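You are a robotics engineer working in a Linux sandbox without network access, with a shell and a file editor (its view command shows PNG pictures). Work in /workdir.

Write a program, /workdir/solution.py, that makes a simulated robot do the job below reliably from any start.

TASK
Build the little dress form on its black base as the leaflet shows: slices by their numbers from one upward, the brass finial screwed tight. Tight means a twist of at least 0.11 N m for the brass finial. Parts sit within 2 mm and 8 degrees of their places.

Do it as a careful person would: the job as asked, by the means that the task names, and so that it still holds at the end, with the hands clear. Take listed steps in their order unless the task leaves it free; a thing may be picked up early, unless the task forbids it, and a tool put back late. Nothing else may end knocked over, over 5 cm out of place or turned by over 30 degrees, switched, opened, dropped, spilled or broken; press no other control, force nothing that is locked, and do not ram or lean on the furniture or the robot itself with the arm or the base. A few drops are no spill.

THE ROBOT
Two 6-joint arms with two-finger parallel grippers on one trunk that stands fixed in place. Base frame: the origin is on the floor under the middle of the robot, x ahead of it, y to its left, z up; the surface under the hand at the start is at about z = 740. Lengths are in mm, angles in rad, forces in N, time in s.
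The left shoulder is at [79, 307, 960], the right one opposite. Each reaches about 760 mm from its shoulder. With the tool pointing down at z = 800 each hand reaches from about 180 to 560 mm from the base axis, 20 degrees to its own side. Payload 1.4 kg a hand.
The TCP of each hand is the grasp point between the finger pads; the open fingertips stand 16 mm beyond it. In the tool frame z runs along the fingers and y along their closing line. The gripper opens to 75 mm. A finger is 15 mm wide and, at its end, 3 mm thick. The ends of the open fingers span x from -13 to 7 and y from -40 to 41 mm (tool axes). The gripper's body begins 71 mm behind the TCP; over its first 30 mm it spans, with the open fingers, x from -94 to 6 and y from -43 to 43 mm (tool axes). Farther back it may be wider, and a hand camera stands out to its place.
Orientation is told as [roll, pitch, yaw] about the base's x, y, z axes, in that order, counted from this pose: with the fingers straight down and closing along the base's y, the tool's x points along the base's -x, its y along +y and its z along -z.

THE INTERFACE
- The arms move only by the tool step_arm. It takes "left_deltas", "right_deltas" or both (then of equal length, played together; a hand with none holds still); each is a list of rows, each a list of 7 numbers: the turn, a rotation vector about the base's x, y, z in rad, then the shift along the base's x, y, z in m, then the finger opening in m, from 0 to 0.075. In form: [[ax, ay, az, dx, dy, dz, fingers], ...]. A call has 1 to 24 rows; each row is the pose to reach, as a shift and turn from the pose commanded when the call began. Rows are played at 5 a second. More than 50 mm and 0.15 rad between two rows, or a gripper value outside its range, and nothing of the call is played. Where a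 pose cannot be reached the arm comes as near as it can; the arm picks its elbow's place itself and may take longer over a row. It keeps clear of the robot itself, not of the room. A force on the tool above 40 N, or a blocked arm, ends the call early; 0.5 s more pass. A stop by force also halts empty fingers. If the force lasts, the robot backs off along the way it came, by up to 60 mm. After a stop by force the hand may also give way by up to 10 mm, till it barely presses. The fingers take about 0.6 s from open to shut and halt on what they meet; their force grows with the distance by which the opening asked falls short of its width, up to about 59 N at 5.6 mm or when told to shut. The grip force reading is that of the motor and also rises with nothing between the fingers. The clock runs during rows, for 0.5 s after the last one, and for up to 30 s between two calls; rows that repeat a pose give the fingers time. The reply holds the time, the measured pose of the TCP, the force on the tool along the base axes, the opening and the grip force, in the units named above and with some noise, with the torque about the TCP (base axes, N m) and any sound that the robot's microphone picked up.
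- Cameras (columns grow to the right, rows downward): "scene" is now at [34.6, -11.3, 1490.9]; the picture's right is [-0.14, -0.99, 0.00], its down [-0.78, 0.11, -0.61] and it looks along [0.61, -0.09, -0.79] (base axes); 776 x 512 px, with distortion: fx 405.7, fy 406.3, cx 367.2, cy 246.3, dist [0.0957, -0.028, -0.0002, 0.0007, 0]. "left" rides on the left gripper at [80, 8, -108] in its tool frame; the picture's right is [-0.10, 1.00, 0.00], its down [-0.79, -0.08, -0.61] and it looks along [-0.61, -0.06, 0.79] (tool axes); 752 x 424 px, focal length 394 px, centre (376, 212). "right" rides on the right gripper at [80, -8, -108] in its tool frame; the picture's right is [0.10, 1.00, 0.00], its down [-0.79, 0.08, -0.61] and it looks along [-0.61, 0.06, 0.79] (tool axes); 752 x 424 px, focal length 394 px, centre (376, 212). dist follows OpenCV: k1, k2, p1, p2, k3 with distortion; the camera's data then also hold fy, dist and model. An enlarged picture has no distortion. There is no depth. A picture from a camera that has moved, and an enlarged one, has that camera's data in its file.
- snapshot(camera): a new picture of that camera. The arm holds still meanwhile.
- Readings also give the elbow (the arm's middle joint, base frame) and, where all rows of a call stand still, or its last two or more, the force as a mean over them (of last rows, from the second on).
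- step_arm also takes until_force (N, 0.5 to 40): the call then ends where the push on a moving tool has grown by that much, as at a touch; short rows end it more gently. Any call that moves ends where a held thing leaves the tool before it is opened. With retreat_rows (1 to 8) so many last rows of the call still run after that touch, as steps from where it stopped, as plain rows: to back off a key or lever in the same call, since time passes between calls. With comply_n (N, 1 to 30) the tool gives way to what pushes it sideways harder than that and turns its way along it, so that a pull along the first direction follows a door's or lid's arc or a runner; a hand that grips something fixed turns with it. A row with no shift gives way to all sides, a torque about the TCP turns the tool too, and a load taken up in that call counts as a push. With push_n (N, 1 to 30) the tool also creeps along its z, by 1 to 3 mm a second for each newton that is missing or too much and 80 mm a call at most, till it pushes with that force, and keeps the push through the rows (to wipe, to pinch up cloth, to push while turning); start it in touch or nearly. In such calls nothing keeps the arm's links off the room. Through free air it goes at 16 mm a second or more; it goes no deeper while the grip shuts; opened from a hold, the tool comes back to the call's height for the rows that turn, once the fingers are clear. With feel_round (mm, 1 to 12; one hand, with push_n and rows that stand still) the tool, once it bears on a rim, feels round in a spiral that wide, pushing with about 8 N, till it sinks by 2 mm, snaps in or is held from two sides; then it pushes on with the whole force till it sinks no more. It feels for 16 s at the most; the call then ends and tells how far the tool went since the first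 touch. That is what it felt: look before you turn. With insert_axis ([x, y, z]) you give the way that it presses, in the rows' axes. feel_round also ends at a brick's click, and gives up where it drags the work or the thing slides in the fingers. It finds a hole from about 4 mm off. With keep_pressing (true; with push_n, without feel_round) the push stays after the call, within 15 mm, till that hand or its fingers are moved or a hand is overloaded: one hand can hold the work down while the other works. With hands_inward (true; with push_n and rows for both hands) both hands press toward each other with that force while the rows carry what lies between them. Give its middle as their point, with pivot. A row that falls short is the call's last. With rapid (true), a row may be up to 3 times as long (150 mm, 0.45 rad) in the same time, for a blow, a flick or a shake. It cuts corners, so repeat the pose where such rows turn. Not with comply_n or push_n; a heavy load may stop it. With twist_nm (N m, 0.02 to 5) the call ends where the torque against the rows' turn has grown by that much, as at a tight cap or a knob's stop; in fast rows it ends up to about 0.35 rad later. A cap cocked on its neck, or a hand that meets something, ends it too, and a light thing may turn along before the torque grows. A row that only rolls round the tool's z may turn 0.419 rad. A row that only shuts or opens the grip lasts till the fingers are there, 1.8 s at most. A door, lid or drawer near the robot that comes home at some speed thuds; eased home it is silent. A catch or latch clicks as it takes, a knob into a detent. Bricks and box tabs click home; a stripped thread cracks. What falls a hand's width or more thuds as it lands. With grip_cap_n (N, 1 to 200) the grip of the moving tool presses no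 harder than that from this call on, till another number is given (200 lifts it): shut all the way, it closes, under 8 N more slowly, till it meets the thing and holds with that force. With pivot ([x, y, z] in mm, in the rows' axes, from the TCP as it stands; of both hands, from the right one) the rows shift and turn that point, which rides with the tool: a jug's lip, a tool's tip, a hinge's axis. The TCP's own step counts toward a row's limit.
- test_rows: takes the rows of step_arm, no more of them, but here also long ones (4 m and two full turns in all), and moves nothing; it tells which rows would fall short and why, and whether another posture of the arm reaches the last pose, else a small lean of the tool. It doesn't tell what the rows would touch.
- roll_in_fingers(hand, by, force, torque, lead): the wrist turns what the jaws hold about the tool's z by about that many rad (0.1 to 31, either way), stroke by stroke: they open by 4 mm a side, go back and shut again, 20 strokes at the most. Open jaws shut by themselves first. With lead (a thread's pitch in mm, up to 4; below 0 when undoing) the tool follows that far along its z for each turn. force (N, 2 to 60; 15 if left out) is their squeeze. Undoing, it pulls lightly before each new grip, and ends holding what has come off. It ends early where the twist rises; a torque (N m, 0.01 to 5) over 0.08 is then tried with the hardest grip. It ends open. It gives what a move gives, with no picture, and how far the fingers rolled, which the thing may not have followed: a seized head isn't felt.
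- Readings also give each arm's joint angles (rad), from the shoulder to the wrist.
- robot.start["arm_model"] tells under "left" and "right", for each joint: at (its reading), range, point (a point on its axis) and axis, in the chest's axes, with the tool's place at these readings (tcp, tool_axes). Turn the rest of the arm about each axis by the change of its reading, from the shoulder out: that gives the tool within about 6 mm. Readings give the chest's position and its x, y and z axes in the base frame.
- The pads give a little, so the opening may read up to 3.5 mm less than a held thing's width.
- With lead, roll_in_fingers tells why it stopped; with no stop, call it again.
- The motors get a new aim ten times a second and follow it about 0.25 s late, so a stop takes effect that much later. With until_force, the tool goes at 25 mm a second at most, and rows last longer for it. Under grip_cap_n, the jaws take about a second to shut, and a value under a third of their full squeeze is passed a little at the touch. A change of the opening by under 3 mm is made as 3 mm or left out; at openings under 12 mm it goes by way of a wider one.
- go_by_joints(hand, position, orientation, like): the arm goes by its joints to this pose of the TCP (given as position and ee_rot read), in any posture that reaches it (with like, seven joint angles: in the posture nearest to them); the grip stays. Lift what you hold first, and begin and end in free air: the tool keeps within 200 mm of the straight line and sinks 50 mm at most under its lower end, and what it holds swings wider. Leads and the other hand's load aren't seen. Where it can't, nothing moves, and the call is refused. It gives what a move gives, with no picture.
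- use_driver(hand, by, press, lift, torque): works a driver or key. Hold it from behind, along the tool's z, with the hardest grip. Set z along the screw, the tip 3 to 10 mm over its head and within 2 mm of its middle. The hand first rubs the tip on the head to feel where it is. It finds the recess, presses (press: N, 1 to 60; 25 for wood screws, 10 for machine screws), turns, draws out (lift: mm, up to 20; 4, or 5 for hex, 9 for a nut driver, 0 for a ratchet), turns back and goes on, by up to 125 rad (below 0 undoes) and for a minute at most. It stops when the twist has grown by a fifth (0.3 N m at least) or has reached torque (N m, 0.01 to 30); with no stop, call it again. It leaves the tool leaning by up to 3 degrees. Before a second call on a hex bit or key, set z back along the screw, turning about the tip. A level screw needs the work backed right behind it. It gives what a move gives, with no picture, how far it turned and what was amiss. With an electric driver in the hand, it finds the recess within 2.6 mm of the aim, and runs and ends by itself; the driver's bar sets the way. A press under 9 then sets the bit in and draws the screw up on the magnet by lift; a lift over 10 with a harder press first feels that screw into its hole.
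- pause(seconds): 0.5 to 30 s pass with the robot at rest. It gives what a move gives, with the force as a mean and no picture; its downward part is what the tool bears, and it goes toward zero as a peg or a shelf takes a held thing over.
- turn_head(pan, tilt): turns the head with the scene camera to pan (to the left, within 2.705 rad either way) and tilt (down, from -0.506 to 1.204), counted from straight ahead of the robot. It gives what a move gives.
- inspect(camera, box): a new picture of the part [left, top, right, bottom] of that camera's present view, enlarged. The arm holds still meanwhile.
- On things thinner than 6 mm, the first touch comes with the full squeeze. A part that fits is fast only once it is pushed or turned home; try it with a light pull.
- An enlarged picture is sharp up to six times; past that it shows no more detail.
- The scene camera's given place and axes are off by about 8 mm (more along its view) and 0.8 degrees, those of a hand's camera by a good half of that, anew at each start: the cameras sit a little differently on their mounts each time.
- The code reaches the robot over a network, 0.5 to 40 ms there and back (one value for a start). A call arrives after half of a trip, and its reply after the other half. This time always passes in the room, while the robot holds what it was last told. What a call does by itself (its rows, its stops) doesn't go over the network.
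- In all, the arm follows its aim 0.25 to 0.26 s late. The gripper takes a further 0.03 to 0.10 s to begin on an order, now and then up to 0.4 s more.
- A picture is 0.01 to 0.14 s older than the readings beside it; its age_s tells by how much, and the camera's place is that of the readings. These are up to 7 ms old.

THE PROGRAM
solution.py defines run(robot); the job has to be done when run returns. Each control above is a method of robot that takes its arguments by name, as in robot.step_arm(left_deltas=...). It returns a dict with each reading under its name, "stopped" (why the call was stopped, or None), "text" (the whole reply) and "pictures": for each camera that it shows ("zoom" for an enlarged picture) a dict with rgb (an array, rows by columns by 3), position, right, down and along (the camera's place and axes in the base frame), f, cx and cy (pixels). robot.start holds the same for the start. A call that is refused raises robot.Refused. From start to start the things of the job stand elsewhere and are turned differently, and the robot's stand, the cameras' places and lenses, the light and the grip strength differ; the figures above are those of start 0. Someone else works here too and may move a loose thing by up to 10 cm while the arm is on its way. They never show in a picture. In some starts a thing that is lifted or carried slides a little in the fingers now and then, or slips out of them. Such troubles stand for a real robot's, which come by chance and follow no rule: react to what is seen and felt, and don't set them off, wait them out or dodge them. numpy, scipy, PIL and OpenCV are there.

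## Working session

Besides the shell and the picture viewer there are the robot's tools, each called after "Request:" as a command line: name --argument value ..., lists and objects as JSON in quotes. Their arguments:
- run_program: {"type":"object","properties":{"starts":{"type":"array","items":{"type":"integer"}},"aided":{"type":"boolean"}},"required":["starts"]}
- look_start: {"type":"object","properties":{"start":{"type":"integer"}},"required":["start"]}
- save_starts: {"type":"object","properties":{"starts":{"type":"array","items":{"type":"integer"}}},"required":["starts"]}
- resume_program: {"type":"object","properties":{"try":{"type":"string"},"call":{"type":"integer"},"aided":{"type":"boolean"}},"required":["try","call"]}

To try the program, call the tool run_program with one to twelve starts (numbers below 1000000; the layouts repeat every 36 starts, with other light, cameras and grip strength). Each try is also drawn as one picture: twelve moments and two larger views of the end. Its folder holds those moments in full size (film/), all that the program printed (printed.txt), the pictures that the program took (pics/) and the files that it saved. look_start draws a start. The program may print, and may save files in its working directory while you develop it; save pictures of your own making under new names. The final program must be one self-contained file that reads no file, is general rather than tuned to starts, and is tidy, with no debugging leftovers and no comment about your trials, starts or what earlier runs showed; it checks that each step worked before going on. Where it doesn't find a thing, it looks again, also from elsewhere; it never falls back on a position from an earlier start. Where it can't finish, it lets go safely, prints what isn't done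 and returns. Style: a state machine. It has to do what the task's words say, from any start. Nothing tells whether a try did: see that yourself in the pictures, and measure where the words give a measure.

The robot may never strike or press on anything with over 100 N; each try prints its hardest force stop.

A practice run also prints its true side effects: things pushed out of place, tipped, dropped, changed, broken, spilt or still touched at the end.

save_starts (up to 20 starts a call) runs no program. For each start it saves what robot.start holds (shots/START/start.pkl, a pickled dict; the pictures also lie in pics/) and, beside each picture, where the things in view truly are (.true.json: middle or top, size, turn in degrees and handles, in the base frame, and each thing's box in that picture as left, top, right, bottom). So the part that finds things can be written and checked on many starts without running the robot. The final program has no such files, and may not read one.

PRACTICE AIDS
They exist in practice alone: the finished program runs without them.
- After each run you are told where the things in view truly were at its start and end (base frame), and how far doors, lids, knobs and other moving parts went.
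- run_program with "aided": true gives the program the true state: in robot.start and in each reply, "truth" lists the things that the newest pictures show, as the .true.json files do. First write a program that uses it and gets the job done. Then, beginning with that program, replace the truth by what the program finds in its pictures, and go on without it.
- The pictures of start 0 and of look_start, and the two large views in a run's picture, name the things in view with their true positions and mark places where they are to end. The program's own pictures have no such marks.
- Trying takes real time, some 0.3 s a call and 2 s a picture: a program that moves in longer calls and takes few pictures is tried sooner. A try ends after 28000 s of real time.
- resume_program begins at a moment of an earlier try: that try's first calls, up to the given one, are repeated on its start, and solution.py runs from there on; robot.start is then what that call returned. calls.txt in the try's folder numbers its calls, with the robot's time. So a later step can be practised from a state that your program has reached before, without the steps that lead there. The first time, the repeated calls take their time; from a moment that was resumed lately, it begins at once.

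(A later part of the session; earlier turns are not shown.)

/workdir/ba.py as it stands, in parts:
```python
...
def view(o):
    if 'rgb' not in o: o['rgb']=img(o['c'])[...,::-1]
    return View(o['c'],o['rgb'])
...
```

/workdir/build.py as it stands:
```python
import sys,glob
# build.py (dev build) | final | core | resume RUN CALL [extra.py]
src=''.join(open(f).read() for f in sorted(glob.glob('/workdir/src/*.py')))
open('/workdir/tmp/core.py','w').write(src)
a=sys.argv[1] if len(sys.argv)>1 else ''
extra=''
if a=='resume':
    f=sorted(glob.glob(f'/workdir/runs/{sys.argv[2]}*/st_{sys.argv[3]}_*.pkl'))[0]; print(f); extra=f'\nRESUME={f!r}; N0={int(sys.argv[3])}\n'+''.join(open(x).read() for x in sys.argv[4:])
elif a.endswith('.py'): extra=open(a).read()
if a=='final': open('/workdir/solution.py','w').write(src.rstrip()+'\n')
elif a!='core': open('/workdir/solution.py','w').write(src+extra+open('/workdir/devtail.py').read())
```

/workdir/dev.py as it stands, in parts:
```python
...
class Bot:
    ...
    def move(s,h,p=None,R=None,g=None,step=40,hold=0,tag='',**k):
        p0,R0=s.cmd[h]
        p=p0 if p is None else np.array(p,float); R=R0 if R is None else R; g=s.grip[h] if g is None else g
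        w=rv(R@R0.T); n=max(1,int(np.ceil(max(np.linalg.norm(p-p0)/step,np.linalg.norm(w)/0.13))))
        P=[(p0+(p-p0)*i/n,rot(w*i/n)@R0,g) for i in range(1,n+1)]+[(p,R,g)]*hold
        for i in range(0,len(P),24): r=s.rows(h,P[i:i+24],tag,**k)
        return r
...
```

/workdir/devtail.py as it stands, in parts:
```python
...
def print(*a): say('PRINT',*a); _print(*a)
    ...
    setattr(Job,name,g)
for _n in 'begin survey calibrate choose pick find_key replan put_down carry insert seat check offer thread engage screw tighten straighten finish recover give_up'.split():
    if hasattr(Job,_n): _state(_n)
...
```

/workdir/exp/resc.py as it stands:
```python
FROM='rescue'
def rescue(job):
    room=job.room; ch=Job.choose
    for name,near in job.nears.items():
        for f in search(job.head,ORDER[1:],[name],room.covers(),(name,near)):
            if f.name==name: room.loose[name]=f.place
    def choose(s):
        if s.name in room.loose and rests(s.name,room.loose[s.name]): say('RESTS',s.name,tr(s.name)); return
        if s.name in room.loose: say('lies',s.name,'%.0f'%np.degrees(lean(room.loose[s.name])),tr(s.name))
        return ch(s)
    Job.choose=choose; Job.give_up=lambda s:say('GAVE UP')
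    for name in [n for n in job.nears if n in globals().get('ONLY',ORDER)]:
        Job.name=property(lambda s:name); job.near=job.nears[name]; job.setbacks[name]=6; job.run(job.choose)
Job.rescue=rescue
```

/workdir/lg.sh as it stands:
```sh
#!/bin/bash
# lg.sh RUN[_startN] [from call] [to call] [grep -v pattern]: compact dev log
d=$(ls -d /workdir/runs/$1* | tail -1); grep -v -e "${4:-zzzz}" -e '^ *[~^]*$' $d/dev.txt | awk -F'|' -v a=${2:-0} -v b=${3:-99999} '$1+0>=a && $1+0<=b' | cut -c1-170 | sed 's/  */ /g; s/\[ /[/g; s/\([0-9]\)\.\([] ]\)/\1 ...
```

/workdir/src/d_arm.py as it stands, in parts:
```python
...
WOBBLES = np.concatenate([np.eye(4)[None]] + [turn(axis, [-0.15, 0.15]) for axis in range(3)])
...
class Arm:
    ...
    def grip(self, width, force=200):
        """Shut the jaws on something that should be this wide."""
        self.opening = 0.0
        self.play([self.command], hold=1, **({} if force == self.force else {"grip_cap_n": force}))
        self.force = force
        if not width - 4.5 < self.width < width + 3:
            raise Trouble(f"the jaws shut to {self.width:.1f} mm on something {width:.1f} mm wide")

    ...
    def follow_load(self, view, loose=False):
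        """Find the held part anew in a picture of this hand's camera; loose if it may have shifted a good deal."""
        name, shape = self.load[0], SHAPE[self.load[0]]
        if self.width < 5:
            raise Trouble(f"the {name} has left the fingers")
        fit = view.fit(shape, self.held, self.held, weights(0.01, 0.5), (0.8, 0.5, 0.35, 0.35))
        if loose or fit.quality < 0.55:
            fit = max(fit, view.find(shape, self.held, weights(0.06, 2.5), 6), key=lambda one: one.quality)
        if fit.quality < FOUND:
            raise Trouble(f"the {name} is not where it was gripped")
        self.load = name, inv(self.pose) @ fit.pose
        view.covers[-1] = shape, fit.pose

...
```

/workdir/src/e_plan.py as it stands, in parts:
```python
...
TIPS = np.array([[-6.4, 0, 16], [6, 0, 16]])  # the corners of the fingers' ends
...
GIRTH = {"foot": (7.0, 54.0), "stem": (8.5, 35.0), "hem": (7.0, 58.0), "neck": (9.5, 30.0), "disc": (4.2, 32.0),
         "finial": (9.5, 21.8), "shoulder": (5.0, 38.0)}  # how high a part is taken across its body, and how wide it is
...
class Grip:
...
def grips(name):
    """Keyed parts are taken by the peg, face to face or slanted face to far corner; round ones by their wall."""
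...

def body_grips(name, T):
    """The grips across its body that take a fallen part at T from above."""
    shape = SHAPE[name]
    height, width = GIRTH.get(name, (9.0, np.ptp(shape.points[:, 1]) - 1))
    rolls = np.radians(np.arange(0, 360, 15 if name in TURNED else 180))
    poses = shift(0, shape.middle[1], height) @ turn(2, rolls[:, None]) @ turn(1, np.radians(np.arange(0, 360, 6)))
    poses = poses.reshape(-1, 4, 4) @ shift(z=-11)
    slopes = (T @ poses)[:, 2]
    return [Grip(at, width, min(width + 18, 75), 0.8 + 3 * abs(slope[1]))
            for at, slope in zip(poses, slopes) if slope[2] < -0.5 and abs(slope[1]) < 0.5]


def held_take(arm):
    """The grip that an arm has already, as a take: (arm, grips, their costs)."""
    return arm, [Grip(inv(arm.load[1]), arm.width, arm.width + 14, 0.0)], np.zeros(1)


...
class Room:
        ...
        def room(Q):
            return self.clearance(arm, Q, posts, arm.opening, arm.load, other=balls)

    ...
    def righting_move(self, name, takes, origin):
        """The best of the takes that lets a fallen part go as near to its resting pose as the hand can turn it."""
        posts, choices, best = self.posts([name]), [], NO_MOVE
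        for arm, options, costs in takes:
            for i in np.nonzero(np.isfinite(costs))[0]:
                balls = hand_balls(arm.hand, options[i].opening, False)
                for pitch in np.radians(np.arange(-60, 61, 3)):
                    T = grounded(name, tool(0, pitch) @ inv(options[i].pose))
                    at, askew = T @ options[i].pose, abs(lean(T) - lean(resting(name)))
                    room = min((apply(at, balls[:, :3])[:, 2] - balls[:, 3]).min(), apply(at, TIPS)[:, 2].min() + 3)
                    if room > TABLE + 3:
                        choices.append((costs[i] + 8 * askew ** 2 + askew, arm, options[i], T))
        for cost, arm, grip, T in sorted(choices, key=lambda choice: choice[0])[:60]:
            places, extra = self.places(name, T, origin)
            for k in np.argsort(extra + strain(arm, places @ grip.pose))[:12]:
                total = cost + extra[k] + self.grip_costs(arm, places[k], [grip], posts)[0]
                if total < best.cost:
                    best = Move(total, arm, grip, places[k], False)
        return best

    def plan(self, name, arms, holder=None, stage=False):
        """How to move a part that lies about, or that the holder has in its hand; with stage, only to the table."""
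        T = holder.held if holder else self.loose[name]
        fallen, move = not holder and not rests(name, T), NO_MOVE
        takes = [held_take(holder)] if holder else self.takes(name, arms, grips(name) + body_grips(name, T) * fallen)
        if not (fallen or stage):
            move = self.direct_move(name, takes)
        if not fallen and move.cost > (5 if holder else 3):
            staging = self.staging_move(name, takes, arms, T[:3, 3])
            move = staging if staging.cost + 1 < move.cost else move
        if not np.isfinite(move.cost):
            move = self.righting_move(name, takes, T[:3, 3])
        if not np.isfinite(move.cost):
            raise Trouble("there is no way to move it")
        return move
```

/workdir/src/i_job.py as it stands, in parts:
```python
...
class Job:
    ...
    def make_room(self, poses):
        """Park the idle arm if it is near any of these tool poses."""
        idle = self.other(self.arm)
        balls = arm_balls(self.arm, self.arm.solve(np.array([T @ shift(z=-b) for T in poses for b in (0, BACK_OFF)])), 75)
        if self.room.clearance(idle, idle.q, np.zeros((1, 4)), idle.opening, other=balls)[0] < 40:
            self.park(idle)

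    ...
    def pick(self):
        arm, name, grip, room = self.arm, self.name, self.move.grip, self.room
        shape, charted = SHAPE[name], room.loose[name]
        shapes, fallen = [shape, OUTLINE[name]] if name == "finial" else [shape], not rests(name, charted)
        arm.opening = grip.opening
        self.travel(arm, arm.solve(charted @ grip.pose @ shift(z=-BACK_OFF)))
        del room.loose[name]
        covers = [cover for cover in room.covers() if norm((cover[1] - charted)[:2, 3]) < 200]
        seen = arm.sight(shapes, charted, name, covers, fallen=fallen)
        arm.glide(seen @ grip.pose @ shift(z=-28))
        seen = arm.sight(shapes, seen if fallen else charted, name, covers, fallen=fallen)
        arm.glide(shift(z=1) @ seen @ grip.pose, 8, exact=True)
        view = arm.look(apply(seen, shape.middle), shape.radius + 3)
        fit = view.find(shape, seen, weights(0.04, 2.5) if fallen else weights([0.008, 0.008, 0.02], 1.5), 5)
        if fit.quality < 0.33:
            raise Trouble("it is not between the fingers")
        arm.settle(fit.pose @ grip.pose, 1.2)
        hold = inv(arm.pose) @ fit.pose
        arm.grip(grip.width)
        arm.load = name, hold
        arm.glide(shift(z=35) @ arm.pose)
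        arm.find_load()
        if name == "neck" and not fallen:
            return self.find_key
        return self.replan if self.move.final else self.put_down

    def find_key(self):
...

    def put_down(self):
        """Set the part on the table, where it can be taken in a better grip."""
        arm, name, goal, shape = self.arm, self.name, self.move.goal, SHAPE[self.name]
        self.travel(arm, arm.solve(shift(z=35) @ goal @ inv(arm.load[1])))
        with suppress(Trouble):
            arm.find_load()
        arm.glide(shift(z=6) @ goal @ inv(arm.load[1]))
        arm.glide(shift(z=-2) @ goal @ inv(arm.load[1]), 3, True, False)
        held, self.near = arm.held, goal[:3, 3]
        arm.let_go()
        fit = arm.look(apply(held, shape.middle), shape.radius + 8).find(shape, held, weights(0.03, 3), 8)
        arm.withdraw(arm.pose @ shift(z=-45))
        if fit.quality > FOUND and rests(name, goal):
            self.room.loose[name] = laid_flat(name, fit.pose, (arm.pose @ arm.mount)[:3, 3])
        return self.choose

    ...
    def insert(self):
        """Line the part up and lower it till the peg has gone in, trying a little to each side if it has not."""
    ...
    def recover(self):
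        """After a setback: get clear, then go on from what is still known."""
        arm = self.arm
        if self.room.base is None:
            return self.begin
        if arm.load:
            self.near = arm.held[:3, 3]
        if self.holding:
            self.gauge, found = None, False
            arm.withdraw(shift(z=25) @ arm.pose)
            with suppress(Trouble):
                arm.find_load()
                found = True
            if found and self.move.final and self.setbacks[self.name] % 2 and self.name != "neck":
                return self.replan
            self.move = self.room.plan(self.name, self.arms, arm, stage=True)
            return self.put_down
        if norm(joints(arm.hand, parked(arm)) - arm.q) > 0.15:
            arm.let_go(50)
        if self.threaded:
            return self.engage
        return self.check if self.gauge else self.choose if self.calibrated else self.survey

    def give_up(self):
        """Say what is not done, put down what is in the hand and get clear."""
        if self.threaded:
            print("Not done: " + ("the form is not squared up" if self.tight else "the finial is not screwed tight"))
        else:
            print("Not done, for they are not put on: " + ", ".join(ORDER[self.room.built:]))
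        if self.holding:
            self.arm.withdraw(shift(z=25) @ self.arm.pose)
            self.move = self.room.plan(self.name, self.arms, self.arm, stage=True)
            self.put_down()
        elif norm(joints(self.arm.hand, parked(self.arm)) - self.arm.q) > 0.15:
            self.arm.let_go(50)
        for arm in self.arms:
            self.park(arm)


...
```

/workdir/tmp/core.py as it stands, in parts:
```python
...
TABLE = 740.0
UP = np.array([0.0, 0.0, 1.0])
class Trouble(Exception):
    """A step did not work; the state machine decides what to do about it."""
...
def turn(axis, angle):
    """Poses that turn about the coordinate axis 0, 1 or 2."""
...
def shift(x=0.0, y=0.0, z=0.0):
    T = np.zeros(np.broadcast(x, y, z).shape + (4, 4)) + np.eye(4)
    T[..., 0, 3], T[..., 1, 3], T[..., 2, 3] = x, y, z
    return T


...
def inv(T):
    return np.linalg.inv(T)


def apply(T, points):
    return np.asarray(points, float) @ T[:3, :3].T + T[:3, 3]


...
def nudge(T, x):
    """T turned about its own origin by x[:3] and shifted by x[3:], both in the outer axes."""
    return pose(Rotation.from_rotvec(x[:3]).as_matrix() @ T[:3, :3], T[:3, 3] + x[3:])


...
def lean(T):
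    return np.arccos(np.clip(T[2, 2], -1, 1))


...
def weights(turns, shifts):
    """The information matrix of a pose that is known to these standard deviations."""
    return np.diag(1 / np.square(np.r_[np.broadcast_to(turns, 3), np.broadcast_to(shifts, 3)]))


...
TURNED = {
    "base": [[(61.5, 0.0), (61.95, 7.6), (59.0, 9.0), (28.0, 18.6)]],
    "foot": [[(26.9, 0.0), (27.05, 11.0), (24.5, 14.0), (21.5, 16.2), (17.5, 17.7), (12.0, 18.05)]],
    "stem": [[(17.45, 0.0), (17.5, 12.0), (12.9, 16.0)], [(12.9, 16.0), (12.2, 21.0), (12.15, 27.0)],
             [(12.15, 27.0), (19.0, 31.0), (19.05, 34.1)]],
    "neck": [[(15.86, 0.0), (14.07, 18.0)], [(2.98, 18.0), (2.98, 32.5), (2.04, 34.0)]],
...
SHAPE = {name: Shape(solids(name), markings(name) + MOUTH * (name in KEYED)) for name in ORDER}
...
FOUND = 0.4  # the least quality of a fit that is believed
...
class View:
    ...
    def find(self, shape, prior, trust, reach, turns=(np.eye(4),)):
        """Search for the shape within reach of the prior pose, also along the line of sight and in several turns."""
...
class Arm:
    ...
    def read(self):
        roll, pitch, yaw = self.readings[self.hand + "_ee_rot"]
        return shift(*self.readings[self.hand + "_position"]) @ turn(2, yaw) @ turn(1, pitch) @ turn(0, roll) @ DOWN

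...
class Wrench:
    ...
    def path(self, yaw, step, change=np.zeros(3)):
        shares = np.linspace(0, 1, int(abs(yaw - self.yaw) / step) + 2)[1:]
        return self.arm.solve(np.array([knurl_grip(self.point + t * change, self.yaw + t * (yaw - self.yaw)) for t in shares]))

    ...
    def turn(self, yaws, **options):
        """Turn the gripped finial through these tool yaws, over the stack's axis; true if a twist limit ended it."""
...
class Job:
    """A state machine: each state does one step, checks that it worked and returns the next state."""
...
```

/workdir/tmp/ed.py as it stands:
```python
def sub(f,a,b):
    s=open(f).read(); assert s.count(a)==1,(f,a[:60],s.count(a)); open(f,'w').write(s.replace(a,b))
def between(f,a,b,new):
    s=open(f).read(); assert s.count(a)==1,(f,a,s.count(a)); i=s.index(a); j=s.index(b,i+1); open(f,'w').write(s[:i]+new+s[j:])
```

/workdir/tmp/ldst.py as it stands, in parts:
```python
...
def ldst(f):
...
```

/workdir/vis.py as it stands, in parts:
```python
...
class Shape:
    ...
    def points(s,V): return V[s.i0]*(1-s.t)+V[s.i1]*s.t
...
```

```bash
cd /workdir; python3 - <<'E'
import sys; sys.path.insert(0,'tmp')
from ed import *
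f='src/e_plan.py'
between(f,'def body_grips(','def held_take','''def body_grips(name, T):
    """The grips across its body that take a fallen part at T from above; the jaws slope half as much as the part."""
    shape, found = SHAPE[name], []
    height, width = GIRTH.get(name, (7.0, np.ptp(shape.points[:, 1]) - 1))
    rolls, offsets = (np.arange(24) * np.pi / 12, [0]) if name in TURNED else ((0, np.pi), (-14, 0, 14))
    for roll, x, angle in itertools.product(rolls, offsets, np.radians(np.arange(0, 360, 6))):
        at = T @ shift(x, shape.middle[1], height) @ turn(2, roll) @ turn(1, angle)
        if at[2, 2] < -0.45 and abs(at[2, 1]) < 0.6:
            cost, opening = 0.8 + 3 * abs(at[2, 1]) + abs(x) / 30, min(width + 16, 75)
            at = nudge(at, np.r_[np.cross(UP, at[:3, 1]) * at[2, 1] / 2, 0, 0, 0]) @ shift(z=-11)
            if apply(at, TIPS)[:, 2].min() - abs(at[2, 1]) * (opening / 2 + 3) > TABLE + 1.5:
                found.append(Grip(inv(T) @ at, width, opening, cost))
    return found


''')
sub(f,'np.radians(np.arange(-60, 61, 3))','np.radians(np.arange(-72, 73, 3))')
sub(f,'''        takes = [held_take(holder)] if holder else self.takes(name, arms, grips(name) + body_grips(name, T) * fallen)
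''','''        options = grips(name) + (body_grips(name, T) if fallen else [])
        takes = [held_take(holder)] if holder else self.takes(name, arms, options)
''')
sub(f,'''choices.append((costs[i] + 8 * askew ** 2 + askew, arm, options[i], T))''','''choices.append((costs[i] + 4 * askew ** 2 + askew, arm, options[i], T))''')
f='src/d_arm.py'
sub(f,'''        if fit.quality < FOUND:
            raise Trouble(f"the {name} is not where it was gripped")''','''        if loose and fit.quality < 0.5:
            fit = max(fit, view.find(shape, self.held, weights(0.12, 4), 14, WOBBLES), key=lambda one: one.quality)
        if fit.quality < FOUND:
            raise Trouble("it is not where it was gripped")''')
f='src/i_job.py'
sub(f,'''        if name == "neck" and not fallen:
            return self.find_key
        return self.replan if self.move.final else self.put_down
''','''        if fallen:
            return self.stage
        return self.find_key if name == "neck" else self.replan if self.move.final else self.put_down
''')
sub(f,'''    def put_down(self):''','''    def stage(self):
        """Plan to put the part down, with the grip as it has turned out."""
        self.move = self.room.plan(self.name, self.arms, self.arm, stage=True)
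        self.make_room([self.move.goal @ self.move.grip.pose])
        return self.put_down

    def put_down(self):''')
sub(f,'''            if found and self.move.final and self.setbacks[self.name] % 2 and self.name != "neck":
                return self.replan
            self.move = self.room.plan(self.name, self.arms, arm, stage=True)
            return self.put_down
''','''            again = found and self.move.final and self.setbacks[self.name] % 2 and self.name != "neck"
            return self.replan if again else self.stage
''')
sub(f,'''            self.move = self.room.plan(self.name, self.arms, self.arm, stage=True)
            self.put_down()
''','''            self.stage()
            self.put_down()
''')
E
python3 build.py core; ls runs/037_start7/st_* runs/037_start2/st_* | xargs -n1 basename | tr '\n' ' '
cat > tmp/t6.py <<'E'
from ldst import *
import time
for f in sys.argv[1:]:
    job=ldst(f); name=f.split('_')[-2].replace('slice','slice ')
    if name not in job.room.loose: continue
    t=time.time()
    try: m=job.room.plan(name,job.arms); print(f[-28:],'lean %.0f -> %.0f'%(np.degrees(lean(job.room.loose[name])),np.degrees(lean(m.goal))),'%.1f'%m.cost,m.arm.hand,apply(m.grip.pose,[0,0,11]).round(),'t%.0f'%(time.time()-t))
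    except Trouble as e: print(f[-28:],e)
E
cd tmp; python3 t6.py ../runs/037_start*/st_*slice4_choose.pkl ../runs/037_start*/st_*shoulder_choose.pkl
```

```text
st_166_foot_choose.pkl st_186_foot_choose.pkl st_206_foot_choose.pkl st_211_shoulder_choose.pkl st_214_shoulder_recover.pkl st_216_shoulder_choose.pkl st_239_shoulder_choose.pkl st_239_shoulder_recover.pkl st_239_slice4_choose.pkl st_269_slice4_choose.pkl st_274_slice4_choose.pkl st_297_slice4_choose.pkl st_302_slice4_choose.pkl st_323_slice4_choose.pkl st_328_slice4_choose.pkl st_335_slice4_recover.pkl st_337_slice4_choose.pkl st_343_slice4_choose.pkl st_350_slice4_recover.pkl st_352_slice4_choose.pkl st_357_slice4_choose.pkl st_378_slice4_recover.pkl st_386_slice4_recover.pkl st_388_slice4_choose.pkl st_393_slice4_choose.pkl st_399_stem_choose.pkl st_399_stem_recover.pkl st_401_stem_choose.pkl st_401_stem_recover.pkl st_403_stem_choose.pkl st_403_stem_recover.pkl st_405_stem_choose.pkl st_405_stem_recover.pkl st_407_stem_choose.pkl st_196_foot_choose.pkl st_212_foot_choose.pkl st_232_foot_choose.pkl st_237_shoulder_choose.pkl st_257_shoulder_choose.pkl st_262_slice4_choose.pkl st_283_slice4_choose.pkl st_290_slice4_choose.pkl st_310_slice4_choose.pkl st_317_slice4_choose.pkl st_317_slice4_recover.pkl st_317_stem_choose.pkl rt2/st_239_slice4_choose.pkl lean 152 -> 75 15.8 left [14.  1.  7.] t1
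rt2/st_274_slice4_choose.pkl lean 180 -> 78 12.2 left [-14.   1.   7.] t1
rt2/st_302_slice4_choose.pkl lean 180 -> 75 11.9 left [14.  1.  7.] t1
rt2/st_328_slice4_choose.pkl lean 151 -> 72 15.3 left [-14.   1.   7.] t1
rt2/st_343_slice4_choose.pkl lean 151 -> 72 15.3 left [-14.   1.   7.] t1
rt2/st_357_slice4_choose.pkl lean 152 -> 69 15.0 left [-14.   1.   7.] t1
rt2/st_393_slice4_choose.pkl lean 153 -> 81 16.5 left [-14.   1.   7.] t1
rt7/st_262_slice4_choose.pkl lean 180 -> 75 12.4 left [-14.   1.   7.] t2
rt7/st_290_slice4_choose.pkl lean 180 -> 75 12.2 left [14.  1.  7.] t2
rt7/st_317_slice4_choose.pkl there is no way to move it
2/st_211_shoulder_choose.pkl lean 155 -> 63 11.7 right [14.  1.  5.] t2
2/st_239_shoulder_choose.pkl there is no way to move it
7/st_237_shoulder_choose.pkl lean 36 -> 1 0.3 right [ 2.  2. 27.] t2
```

```bash
cd /workdir; sed -i "s/find_key replan put_down/find_key replan stage put_down/" devtail.py; cat > exp/only.py <<'E'
_rs=rescue
def rescue2(job): job.nears={'slice 4':job.room.loose['slice 4'][:3,3]}; _rs(job)
Job.rescue=rescue2
E
python3 build.py resume 037_start7 262 exp/resc.py exp/only.py
```

```text
/workdir/runs/037_start7/st_262_slice4_choose.pkl
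```

Request:
resume_program --try "037_start7" --call 262 --aided true

```text
start 7: the program ran to its end; ended at 541 s after 28 calls; force stops 0; side effects: none; picture: runs/038_start7/film.png
truly, at the start (base frame, mm): bun foot middle [305.0, 188.0, 754.0], turned 4.0 degrees; turned stem middle [457.0, -360.0, 762.0], turned -98.0 degrees; hem plate middle [516.0, -184.0, 751.0], turned 100.0 degrees; form slice middle [354.0, -450.0, 753.0], turned -136.0 degrees; form slice middle [263.0, -41.0, 753.0], turned -9.0 degrees; form slice middle [264.0, -339.0, 753.0], turned -177.0 degrees; form slice middle [599.0, 151.0, 753.0], turned 169.0 degrees; form slice middle [391.0, -204.0, 753.0], turned 178.0 degrees; form slice middle [497.0, 180.0, 753.0], turned -88.0 degrees; form slice middle [506.0, 37.0, 753.0], turned -130.0 degrees; form slice middle [263.0, -177.0, 753.0], turned 48.0 degrees; shoulder piece middle [268.0, 343.0, 753.0], turned 119.0 degrees; form neck middle [234.0, -479.0, 757.0], turned -168.0 degrees; neck disc middle [412.0, 123.0, 744.0], turned 177.0 degrees; brass finial middle [522.0, -481.0, 750.0], turned 165.0 degrees; form base middle [395.0, -90.0, 755.0], turned -90.0 degrees
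truly, at the end (base frame, mm): bun foot middle [310.0, 130.0, 754.0], turned -59.0 degrees; turned stem middle [636.0, -32.0, 762.0], turned -5.0 degrees; hem plate middle [546.0, -287.0, 751.0], turned -155.0 degrees; form slice middle [354.0, -450.0, 753.0], turned -136.0 degrees; form slice middle [263.0, -41.0, 753.0], turned -9.0 degrees; form slice middle [264.0, -339.0, 753.0], turned -177.0 degrees; form slice middle [365.0, 305.0, 753.0], turned 94.0 degrees; form slice middle [390.0, -203.0, 753.0], turned 179.0 degrees; form slice middle [497.0, 180.0, 753.0], turned -88.0 degrees; form slice middle [583.0, -338.0, 753.0], turned 156.0 degrees; form slice middle [506.0, 36.0, 753.0], turned -131.0 degrees; form slice middle [263.0, -177.0, 753.0], turned 48.0 degrees; shoulder piece middle [542.0, -160.0, 754.0], turned 70.0 degrees; form neck middle [393.0, -404.0, 757.0], turned -169.0 degrees; neck disc middle [359.0, 23.0, 744.0], turned 1.0 degrees; brass finial middle [513.0, -496.0, 750.0], turned 77.0 degrees
```

```bash
cd /workdir; ./lg.sh 038 0 9999 | grep -v -e ' sight' | cut -c1-120
```

```text
264|2|0 search head
264|2|0 lies slice 4 180 slice 4[610 308 753] y-28 t180
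264|2|0 == pick slice 4 left [0 132] False 12.4 tilt 75 [609 309]
273|5|512 grip 51.1 53.09014577942735 0.86
275|6|514 inhand 26 76 [-2.5 -0.2 0.5] [0.7 -0.9 -0.4]
275|6|514 -- stage
275|6|514 -- put_down slice 4 left [3 132] False 9.6 tilt 75 [362 337]
278|7|526 inhand 89 89 [0.1 -0.2 0] [-0.1 -0.1 0]
284|8|533 -- survey
290|11|541 search head s4:84[365 304]
290|11|541 RESTS slice 4 slice 4[365 305 753] y94 t0
290|11|541 real 52 cpu 21
```

```bash
cd /workdir; python3 build.py; python3 -m pyflakes tmp/core.py 2>&1 | head; cat > ev.py <<'E'
# ev.py RUN: verdict for each start of a run from its dev log
import sys,glob,re
for d in sorted(glob.glob(f'/workdir/runs/{sys.argv[1]}*'),key=lambda d:int(d.split('start')[-1])):
    L=open(d+'/dev.txt').read().split('\n'); P=[l for l in L if ' posture' in l]
    print(d.split('_')[-1],'t',L[-2].split('|')[-1],'stuck',sum('STUCK' in l for l in L),'postures',len(P),P[-1].split('posture')[1] if P else '')
    for l in L:
        if 'PRINT' in l and 'Built' not in l or 'heard' in l or 'Error' in l: print('   ',l[:125])
E
```

```text
python3.13: No module named pyflakes
```

Request:
run_program --starts '[4,10,0,2]' --aided true

```text
start 4: the program ran to its end; ended at 1723 s after 1142 calls; force stops 0; side effects: none; picture: runs/039_start4/film.png
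truly, at the start (base frame, mm): bun foot middle [283.0, 442.0, 754.0], turned 6.0 degrees; turned stem middle [254.0, 210.0, 762.0], turned -136.0 degrees; hem plate middle [564.0, 74.0, 751.0], turned 41.0 degrees; form slice middle [462.0, -134.0, 753.0], turned 65.0 degrees; form slice middle [252.0, 304.0, 753.0], turned -167.0 degrees; form slice middle [280.0, -201.0, 753.0], turned -14.0 degrees; form slice middle [610.0, 280.0, 753.0], turned -169.0 degrees; form slice middle [343.0, -4.0, 753.0], turned -80.0 degrees; form slice middle [458.0, 481.0, 753.0], turned -62.0 degrees; form slice middle [628.0, -68.0, 753.0], turned 131.0 degrees; form slice middle [365.0, 302.0, 753.0], turned 49.0 degrees; form slice middle [245.0, 94.0, 753.0], turned -120.0 degrees; shoulder piece middle [358.0, 590.0, 753.0], turned -98.0 degrees; form neck middle [487.0, -248.0, 757.0], turned -37.0 degrees; neck disc middle [490.0, 301.0, 744.0], turned 88.0 degrees; brass finial middle [377.0, -217.0, 750.0], turned -169.0 degrees
truly, at the end (base frame, mm): bun foot middle [395.0, 160.0, 773.0], turned -89.0 degrees; turned stem middle [395.0, 159.0, 799.0], turned -89.0 degrees; hem plate middle [394.0, 159.0, 822.0], turned -90.0 degrees; form slice middle [396.0, 159.0, 838.0], turned -90.0 degrees; form slice middle [396.0, 160.0, 856.0], turned -90.0 degrees; form slice middle [397.0, 160.0, 874.0], turned -88.0 degrees; form slice middle [396.0, 160.0, 892.0], turned -86.0 degrees; form slice middle [394.0, 160.0, 910.0], turned -84.0 degrees; form slice middle [394.0, 160.0, 928.0], turned -84.0 degrees; form slice middle [390.0, 160.0, 946.0], turned -85.0 degrees; form slice middle [391.0, 160.0, 964.0], turned -87.0 degrees; form slice middle [393.0, 160.0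, 982.0], turned -89.0 degrees; shoulder piece middle [396.0, 160.0, 1000.0], turned -90.0 degrees; form neck middle [394.0, 160.0, 1021.0], turned -90.0 degrees; neck disc middle [394.0, 160.0, 1027.0], turned 3.0 degrees; brass finial middle [394.0, 160.0, 1045.0], turned 135.0 degrees
finial: the top of the form is not to be seen
Built, with the finial tight; the top stands 1.3 mm and -0 degrees off.

start 10: the program ran to its end; ended at 1608 s after 1076 calls; force stops 0; side effects: none; picture: runs/039_start10/film.png
truly, at the start (base frame, mm): bun foot middle [270.0, 346.0, 754.0], turned 123.0 degrees; turned stem middle [414.0, -362.0, 762.0], turned 12.0 degrees; hem plate middle [593.0, -100.0, 751.0], turned -162.0 degrees; form slice middle [435.0, -205.0, 753.0], turned -120.0 degrees; form slice middle [337.0, 259.0, 753.0], turned -7.0 degrees; form slice middle [289.0, -277.0, 753.0], turned -104.0 degrees; form slice middle [607.0, 223.0, 753.0], turned -22.0 degrees; form slice middle [405.0, -100.0, 753.0], turned -18.0 degrees; form slice middle [341.0, 164.0, 753.0], turned 118.0 degrees; form slice middle [570.0, -224.0, 753.0], turned 55.0 degrees; form slice middle [481.0, 145.0, 753.0], turned -82.0 degrees; form slice middle [302.0, -131.0, 753.0], turned -82.0 degrees; shoulder piece middle [504.0, 409.0, 753.0], turned 9.0 degrees; form neck middle [547.0, -360.0, 757.0], turned -134.0 degrees; neck disc middle [382.0, 358.0, 744.0], turned 129.0 degrees; brass finial middle [572.0, -303.0, 750.0], turned 14.0 degrees
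truly, at the end (base frame, mm): bun foot middle [445.0, 10.0, 773.0], turned -90.0 degrees; turned stem middle [444.0, 9.0, 799.0], turned -90.0 degrees; hem plate middle [444.0, 9.0, 822.0], turned -90.0 degrees; form slice middle [446.0, 9.0, 838.0], turned -89.0 degrees; form slice middle [446.0, 9.0, 856.0], turned -89.0 degrees; form slice middle [446.0, 9.0, 874.0], turned -90.0 degrees; form slice middle [445.0, 10.0, 892.0], turned -91.0 degrees; form slice middle [444.0, 10.0, 910.0], turned -91.0 degrees; form slice middle [443.0, 10.0, 928.0], turned -90.0 degrees; form slice middle [440.0, 9.0, 946.0], turned -89.0 degrees; form slice middle [441.0, 9.0, 964.0], turned -89.0 degrees; form slice middle [443.0, 10.0, 982.0], turned -91.0 degrees; shoulder piece middle [446.0, 10.0, 1000.0], turned -91.0 degrees; form neck middle [445.0, 10.0, 1021.0], turned -91.0 degrees; neck disc middle [445.0, 10.0, 1027.0], turned 99.0 degrees; brass finial middle [445.0, 10.0, 1045.0], turned 149.0 degrees
hem: stopped in row 1 (right hand): the held thing left the tool; the commanded pose is now the measured one
Built, with the finial tight; the top stands 0.3 mm and 0 degrees off.

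start 0: the program ran to its end; ended at 1398 s after 982 calls; force stops 0; side effects: none; picture: runs/039_start0/film.png
truly, at the start (base frame, mm): bun foot middle [355.0, 180.0, 754.0], turned 77.0 degrees; turned stem middle [620.0, -130.0, 762.0], turned 95.0 degrees; hem plate middle [651.0, -12.0, 751.0], turned -91.0 degrees; form slice middle [466.0, -406.0, 753.0], turned -106.0 degrees; form slice middle [369.0, -82.0, 753.0], turned -100.0 degrees; form slice middle [365.0, -382.0, 753.0], turned -70.0 degrees; form slice middle [595.0, 202.0, 753.0], turned 13.0 degrees; form slice middle [478.0, -263.0, 753.0], turned -94.0 degrees; form slice middle [569.0, 67.0, 753.0], turned -72.0 degrees; form slice middle [707.0, -431.0, 753.0], turned -52.0 degrees; form slice middle [465.0, 22.0, 753.0], turned -75.0 degrees; form slice middle [366.0, -201.0, 753.0], turned -61.0 degrees; shoulder piece middle [432.0, 330.0, 753.0], turned 111.0 degrees; form neck middle [544.0, -349.0, 757.0], turned 169.0 degrees; neck disc middle [564.0, -6.0, 744.0], turned -88.0 degrees; brass finial middle [414.0, -568.0, 750.0], turned 67.0 degrees
truly, at the end (base frame, mm): bun foot middle [495.0, -140.0, 773.0], turned -90.0 degrees; turned stem middle [494.0, -140.0, 799.0], turned -90.0 degrees; hem plate middle [494.0, -141.0, 822.0], turned -90.0 degrees; form slice middle [495.0, -141.0, 838.0], turned -92.0 degrees; form slice middle [496.0, -141.0, 856.0], turned -92.0 degrees; form slice middle [495.0, -141.0, 874.0], turned -92.0 degrees; form slice middle [495.0, -141.0, 892.0], turned -93.0 degrees; form slice middle [493.0, -140.0, 910.0], turned -94.0 degrees; form slice middle [493.0, -140.0, 928.0], turned -92.0 degrees; form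 slice middle [490.0, -141.0, 946.0], turned -91.0 degrees; form slice middle [490.0, -141.0, 964.0], turned -91.0 degrees; form slice middle [492.0, -140.0, 982.0], turned -92.0 degrees; shoulder piece middle [495.0, -141.0, 1000.0], turned -91.0 degrees; form neck middle [494.0, -140.0, 1021.0], turned -92.0 degrees; neck disc middle [494.0, -141.0, 1027.0], turned -40.0 degrees; brass finial middle [494.0, -140.0, 1045.0], turned 127.0 degrees
Built, with the finial tight; the top stands 1.1 mm and -1 degrees off.

start 2: the program ran to its end; ended at 2320 s after 1473 calls; force stops 0; side effects: none; picture: runs/039_start2/film.png
truly, at the start (base frame, mm): bun foot middle [361.0, 236.0, 754.0], turned -44.0 degrees; turned stem middle [592.0, -92.0, 762.0], turned 20.0 degrees; hem plate middle [648.0, 212.0, 751.0], turned -69.0 degrees; form slice middle [428.0, -241.0, 753.0], turned 75.0 degrees; form slice middle [375.0, 126.0, 753.0], turned -74.0 degrees; form slice middle [307.0, -256.0, 753.0], turned -84.0 degrees; form slice middle [567.0, 330.0, 753.0], turned -109.0 degrees; form slice middle [513.0, -118.0, 753.0], turned 8.0 degrees; form slice middle [505.0, 169.0, 753.0], turned -112.0 degrees; form slice middle [629.0, -274.0, 753.0], turned -118.0 degrees; form slice middle [637.0, 90.0, 753.0], turned 55.0 degrees; form slice middle [383.0, -121.0, 753.0], turned 61.0 degrees; shoulder piece middle [453.0, 490.0, 753.0], turned -90.0 degrees; form neck middle [576.0, -186.0, 757.0], turned -143.0 degrees; neck disc middle [393.0, 425.0, 744.0], turned -148.0 degrees; brass finial middle [562.0, -408.0, 750.0], turned 151.0 degrees
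truly, at the end (base frame, mm): bun foot middle [495.0, 10.0, 773.0], turned -91.0 degrees; turned stem middle [495.0, 10.0, 799.0], turned -92.0 degrees; hem plate middle [495.0, 10.0, 822.0], turned -94.0 degrees; form slice middle [497.0, 10.0, 838.0], turned -93.0 degrees; form slice middle [498.0, 10.0, 856.0], turned -93.0 degrees; form slice middle [498.0, 11.0, 874.0], turned -93.0 degrees; form slice middle [497.0, 11.0, 892.0], turned -93.0 degrees; form slice middle [496.0, 11.0, 910.0], turned -93.0 degrees; form slice middle [496.0, 10.0, 928.0], turned -95.0 degrees; form slice middle [492.0, 10.0, 946.0], turned -95.0 degrees; form slice middle [493.0, 10.0, 964.0], turned -96.0 degrees; form slice middle [495.0, 10.0, 982.0], turned -98.0 degrees; shoulder piece middle [498.0, 10.0, 1000.0], turned -100.0 degrees; folded yellow t-shirt middle [495.0, 683.0, 771.0], turned -89.0 degrees; folded yellow t-shirt middle [499.0, 676.0, 750.0], turned -91.0 degrees; button bowl middle [590.0, -620.0, 874.0], turned 0.0 degrees
hem: stopped in row 9 (left hand): the held thing left the tool; the commanded pose is now the measured one
slice 1: the slice 1 is not where it was last seen
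slice 7: the jaws shut to 0.0 mm on something 21.5 mm wide
slice 7: the jaws shut to 0.0 mm on something 21.5 mm wide
slice 7: the jaws shut to 0.0 mm on something 21.5 mm wide
slice 7: the jaws shut to 0.0 mm on something 21.5 mm wide
finial: the finial is not to be seen on its stud
finial: the finial is not to be seen on its stud
finial: the finial is not to be seen on its stud
finial: the finial is not to be seen on its stud
finial: the finial is not to be seen on its stud
finial: the finial is not to be seen on its stud
finial: the finial is not to be seen on its stud
finial: the finial is not to be seen on its stud
finial: the finial is not to be seen on its stud
finial: the finial is not to be seen on its stud
finial: the finial is not to be seen on its stud
Not done, for they are not put on: finial
```

```bash
cd /workdir; python3 ev.py 039
```

```text
start0 t 1398 real 1945 cpu 169 stuck 0 postures 5  39 57 [-1.  -0.5] -1.3 s5:93,60,-4 s7:94,59,-1 s9:94,60,-2 nk:94,60,-2 fl:94,60,217
start2 t 2320 real 2138 cpu 387 stuck 1 postures 0 
    134|66|208 TEXT heard: thud
    135|66|209 PRINT hem: stopped in row 9 (left hand): the held thing left the tool; the commanded pose is now the measured one
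    209|99|316 PRINT slice 1: the slice 1 is not where it was last seen
    564|231|758 PRINT slice 7: the jaws shut to 0.0 mm on something 21.5 mm wide
    590|237|793 PRINT slice 7: the jaws shut to 0.0 mm on something 21.5 mm wide
    622|244|869 PRINT slice 7: the jaws shut to 0.0 mm on something 21.5 mm wide
    648|250|906 PRINT slice 7: the jaws shut to 0.0 mm on something 21.5 mm wide
    1149|429|1586 TEXT heard: thud
    1152|430|1592 PRINT finial: the finial is not to be seen on its stud
    1156|431|1602 PRINT finial: the finial is not to be seen on its stud
    1191|447|1681 PRINT finial: the finial is not to be seen on its stud
    1225|462|1759 PRINT finial: the finial is not to be seen on its stud
    1260|478|1838 PRINT finial: the finial is not to be seen on its stud
    1295|494|1918 PRINT finial: the finial is not to be seen on its stud
    1330|510|1996 PRINT finial: the finial is not to be seen on its stud
    1364|525|2072 PRINT finial: the finial is not to be seen on its stud
    1399|541|2151 PRINT finial: the finial is not to be seen on its stud
    1434|556|2232 PRINT finial: the finial is not to be seen on its stud
    1469|572|2310 PRINT finial: the finial is not to be seen on its stud
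    1469|572|2310 PRINT Not done, for they are not put on: finial
start4 t 1723 real 2642 cpu 227 stuck 4 postures 11  54 57 [-1.1 -0.8] -0.2 s5:94,60,6 s7:94,60,5 s9:95,60,1 nk:94,60,0 fl:94,60,225
    1016|398|1534 PRINT finial: the top of the form is not to be seen
start10 t 1608 real 2519 cpu 189 stuck 9 postures 7  49 54 [-0.1  0.3] 0.1 s5:44,10,-1 s7:44,9,1 s9:45,10,-1 nk:45,10,-1 fl:45,10,239
    169|79|268 PRINT hem: stopped in row 1 (right hand): the held thing left the tool; the commanded pose is now the measured one
```

```bash
cd /workdir; ./lg.sh 039_start2 544 680 | grep -v -e '-- recover' | cut -c1-110 | head -32; echo ...; ./lg.sh 039_start2 1060 1192 | cut -c1-125
```

```text
545|228|732 == pick slice 7 right [110 40] True 0.0 tilt 0 [623 -266]
547|229|736 sight 87 r slice 7 [-0.1 0.1 0.1] [-1.3 -1.1 -1.6]
549|230|738 sight 85 r slice 7 [-0.2 -0.1 -0.3] [-0.1 -4.9 -0.8]
564|231|758 x grip
564|231|758 PRINT slice 7: the jaws shut to 0.0 mm on something 21.5 mm wide
566|231|760 -- survey
571|234|766 search head s7:82[616 -273]
571|234|766 == pick slice 7 right [110 40] True 0.4 tilt 0 [617 -273]
573|235|772 sight 86 r slice 7 [-0.1 -0.1 -0.3] [-0.1 -1.6 -0.4]
575|236|773 sight 86 r slice 7 [0 0 -0.3] [0.2 -2.3 -0.7]
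590|237|793 x grip
590|237|793 PRINT slice 7: the jaws shut to 0.0 mm on something 21.5 mm wide
592|237|795 -- survey
596|239|805 search right s7:62[607 -281]
601|241|826 search left s7:76[609 -278]
603|241|842 == pick slice 7 right [110 40] True 0.8 tilt 0 [610 -280]
605|242|848 sight 89 r slice 7 [-0.1 -0.1 -0.2] [-2.6 1 0.3]
607|243|849 sight 88 r slice 7 [0 -0.1 -0.3] [-2.1 -1 0]
622|244|869 x grip
622|244|869 PRINT slice 7: the jaws shut to 0.0 mm on something 21.5 mm wide
624|244|871 -- survey
629|247|878 search head s7:84[597 -283]
629|247|878 == pick slice 7 right [110 50] True 0.9 tilt 0 [597 -283]
631|248|884 sight 90 r slice 7 [-0.1 -0.1 -0.1] [0.9 0.5 0.2]
633|249|886 sight 89 r slice 7 [-0.1 0 -0.3] [0.8 -2.4 -0.2]
648|250|906 x grip
648|250|906 PRINT slice 7: the jaws shut to 0.0 mm on something 21.5 mm wide
650|250|908 -- survey
655|253|914 search head s7:84[585 -284]
655|253|914 == pick slice 7 right [110 40] True 1.2 tilt 0 [585 -284]
657|254|921 sight 90 r slice 7 [-0.1 -0.1 -0.2] [0.5 -0.5 0.6]
659|255|922 sight 89 r slice 7 [0 0 -0.2] [0.3 -1.6 -0.3]
...
1062|402|1455 grip 25.9 26.3 0.74
1064|403|1457 inhand 31 77 [-0.2 3.3 -0.1] [-1.4 0.5 1.6]
1064|403|1457 -- put_down finial right [-112 90] False 3.1 tilt 90 [540 -379]
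1066|404|1460 inhand 75 75 [0.1 0.2 0] [-0.1 0.1 0]
1074|405|1473 == pick finial right [0 77] True 0.4 tilt 0 [544 -384]
1076|406|1477 sight 47 83 r finial [0 0 0] [-0.6 2.8 0.7]
1078|407|1479 sight 59 80 r finial [0 0 0] [-0.1 -1.2 0.3]
1091|408|1496 grip 21.0 21.8 0.79
1093|409|1497 inhand 60 83 [-0.2 -0.3 0.2] [-1.6 -1.2 -1.1]
1093|409|1497 -- carry finial right [-1 79] True 0.7 tilt 0 [488 20]
1098|410|1514 sight 54 l stack [0.3 0.4 1.4] [-1.6 -2.4 -3.5]
1099|411|1514 inhand 85 85 [0.2 0.2 0.1] [-0.2 0 -0.1]
1100|412|1514 sight 51 r stack [0.1 0 0] [-2 1.3 0.4]
1103|414|1516 measure 84 58 64 72 [0 0 -1] [3.2 -3.4 17.7] dv [-0.7 -2.3 -2.3]
1103|414|1516 -- offer
1105|416|1516 measure 81 57 62 75 [0 0 -1] [3.4 -2.7 18.1] dv [-0.5 -1.2 -1.3]
1108|418|1518 measure 69 61 78 56 [0.2 0.1 -0.5] [0.2 -2 6.1] dv [-1 -0.8 -2.2]
1111|420|1520 measure 68 61 down [3 -1.2 7.2]
1111|420|1520 sink 68 61 STUCK 4.2 7.208749109066275
1114|422|1521 measure 72 75 72 54 [-0.4 1.2 -0.5] [-0.4 -1.6 6.2] dv [0.2 0 -2.8]
1117|424|1523 measure 72 52 down [2.2 -1.1 6.5]
1117|424|1523 -- thread
1120|424|1529 -- engage
1124|425|1544 measure 65 68 yaw 36 [487.1 16.8 1031.2] tw -10 rise 6.31 neck[496 9 1021] y-98 t0 finial[496 9 1051] y98 t0
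1127|426|1547 measure 58 73 yaw 36 [486.9 15.6 1031.4] tw -10 rise 5.94 neck[496 9 1021] y-98 t0 finial[496 9 1051] y98 t0
1129|427|1551 measure 59 68 yaw -18 [486.1 20.2 1031.7] tw -9 rise 6.38 neck[496 9 1021] y-98 t0 finial[496 9 1051] y98 t0
1131|428|1556 measure 68 56 yaw 90 [489.5 17.3 1031.6] tw -9 rise 6.80 neck[496 9 1021] y-98 t0 finial[497 9 1051] y98 t0
1131|428|1556 -- screw
1133|429|1558 measure 64 68 yaw 90 [489.6 16.8 1031.7] tw -8 rise 6.57 neck[496 9 1021] y-98 t0 finial[497 9 1051] y98 t0
1146|429|1577 grip 21.4 21.8 12 0.68
1149|429|1586 TEXT heard: thud
1152|430|1592 x measure 32 0
1152|430|1592 PRINT finial: the finial is not to be seen on its stud
1152|430|1592 -- recover
1154|430|1595 -- engage
1156|431|1602 x measure 17 18
1156|431|1602 PRINT finial: the finial is not to be seen on its stud
1156|431|1602 -- recover
1158|431|1604 -- survey
1162|432|1616 search right
1169|436|1630 search left
1173|437|1651 search right
1178|440|1660 search left
1182|442|1670 search head
1185|444|1671 search head
1188|446|1673 search head
1188|446|1673 -- engage
1191|447|1681 x measure 26 18
1191|447|1681 PRINT finial: the finial is not to be seen on its stud
1191|447|1681 -- recover
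```

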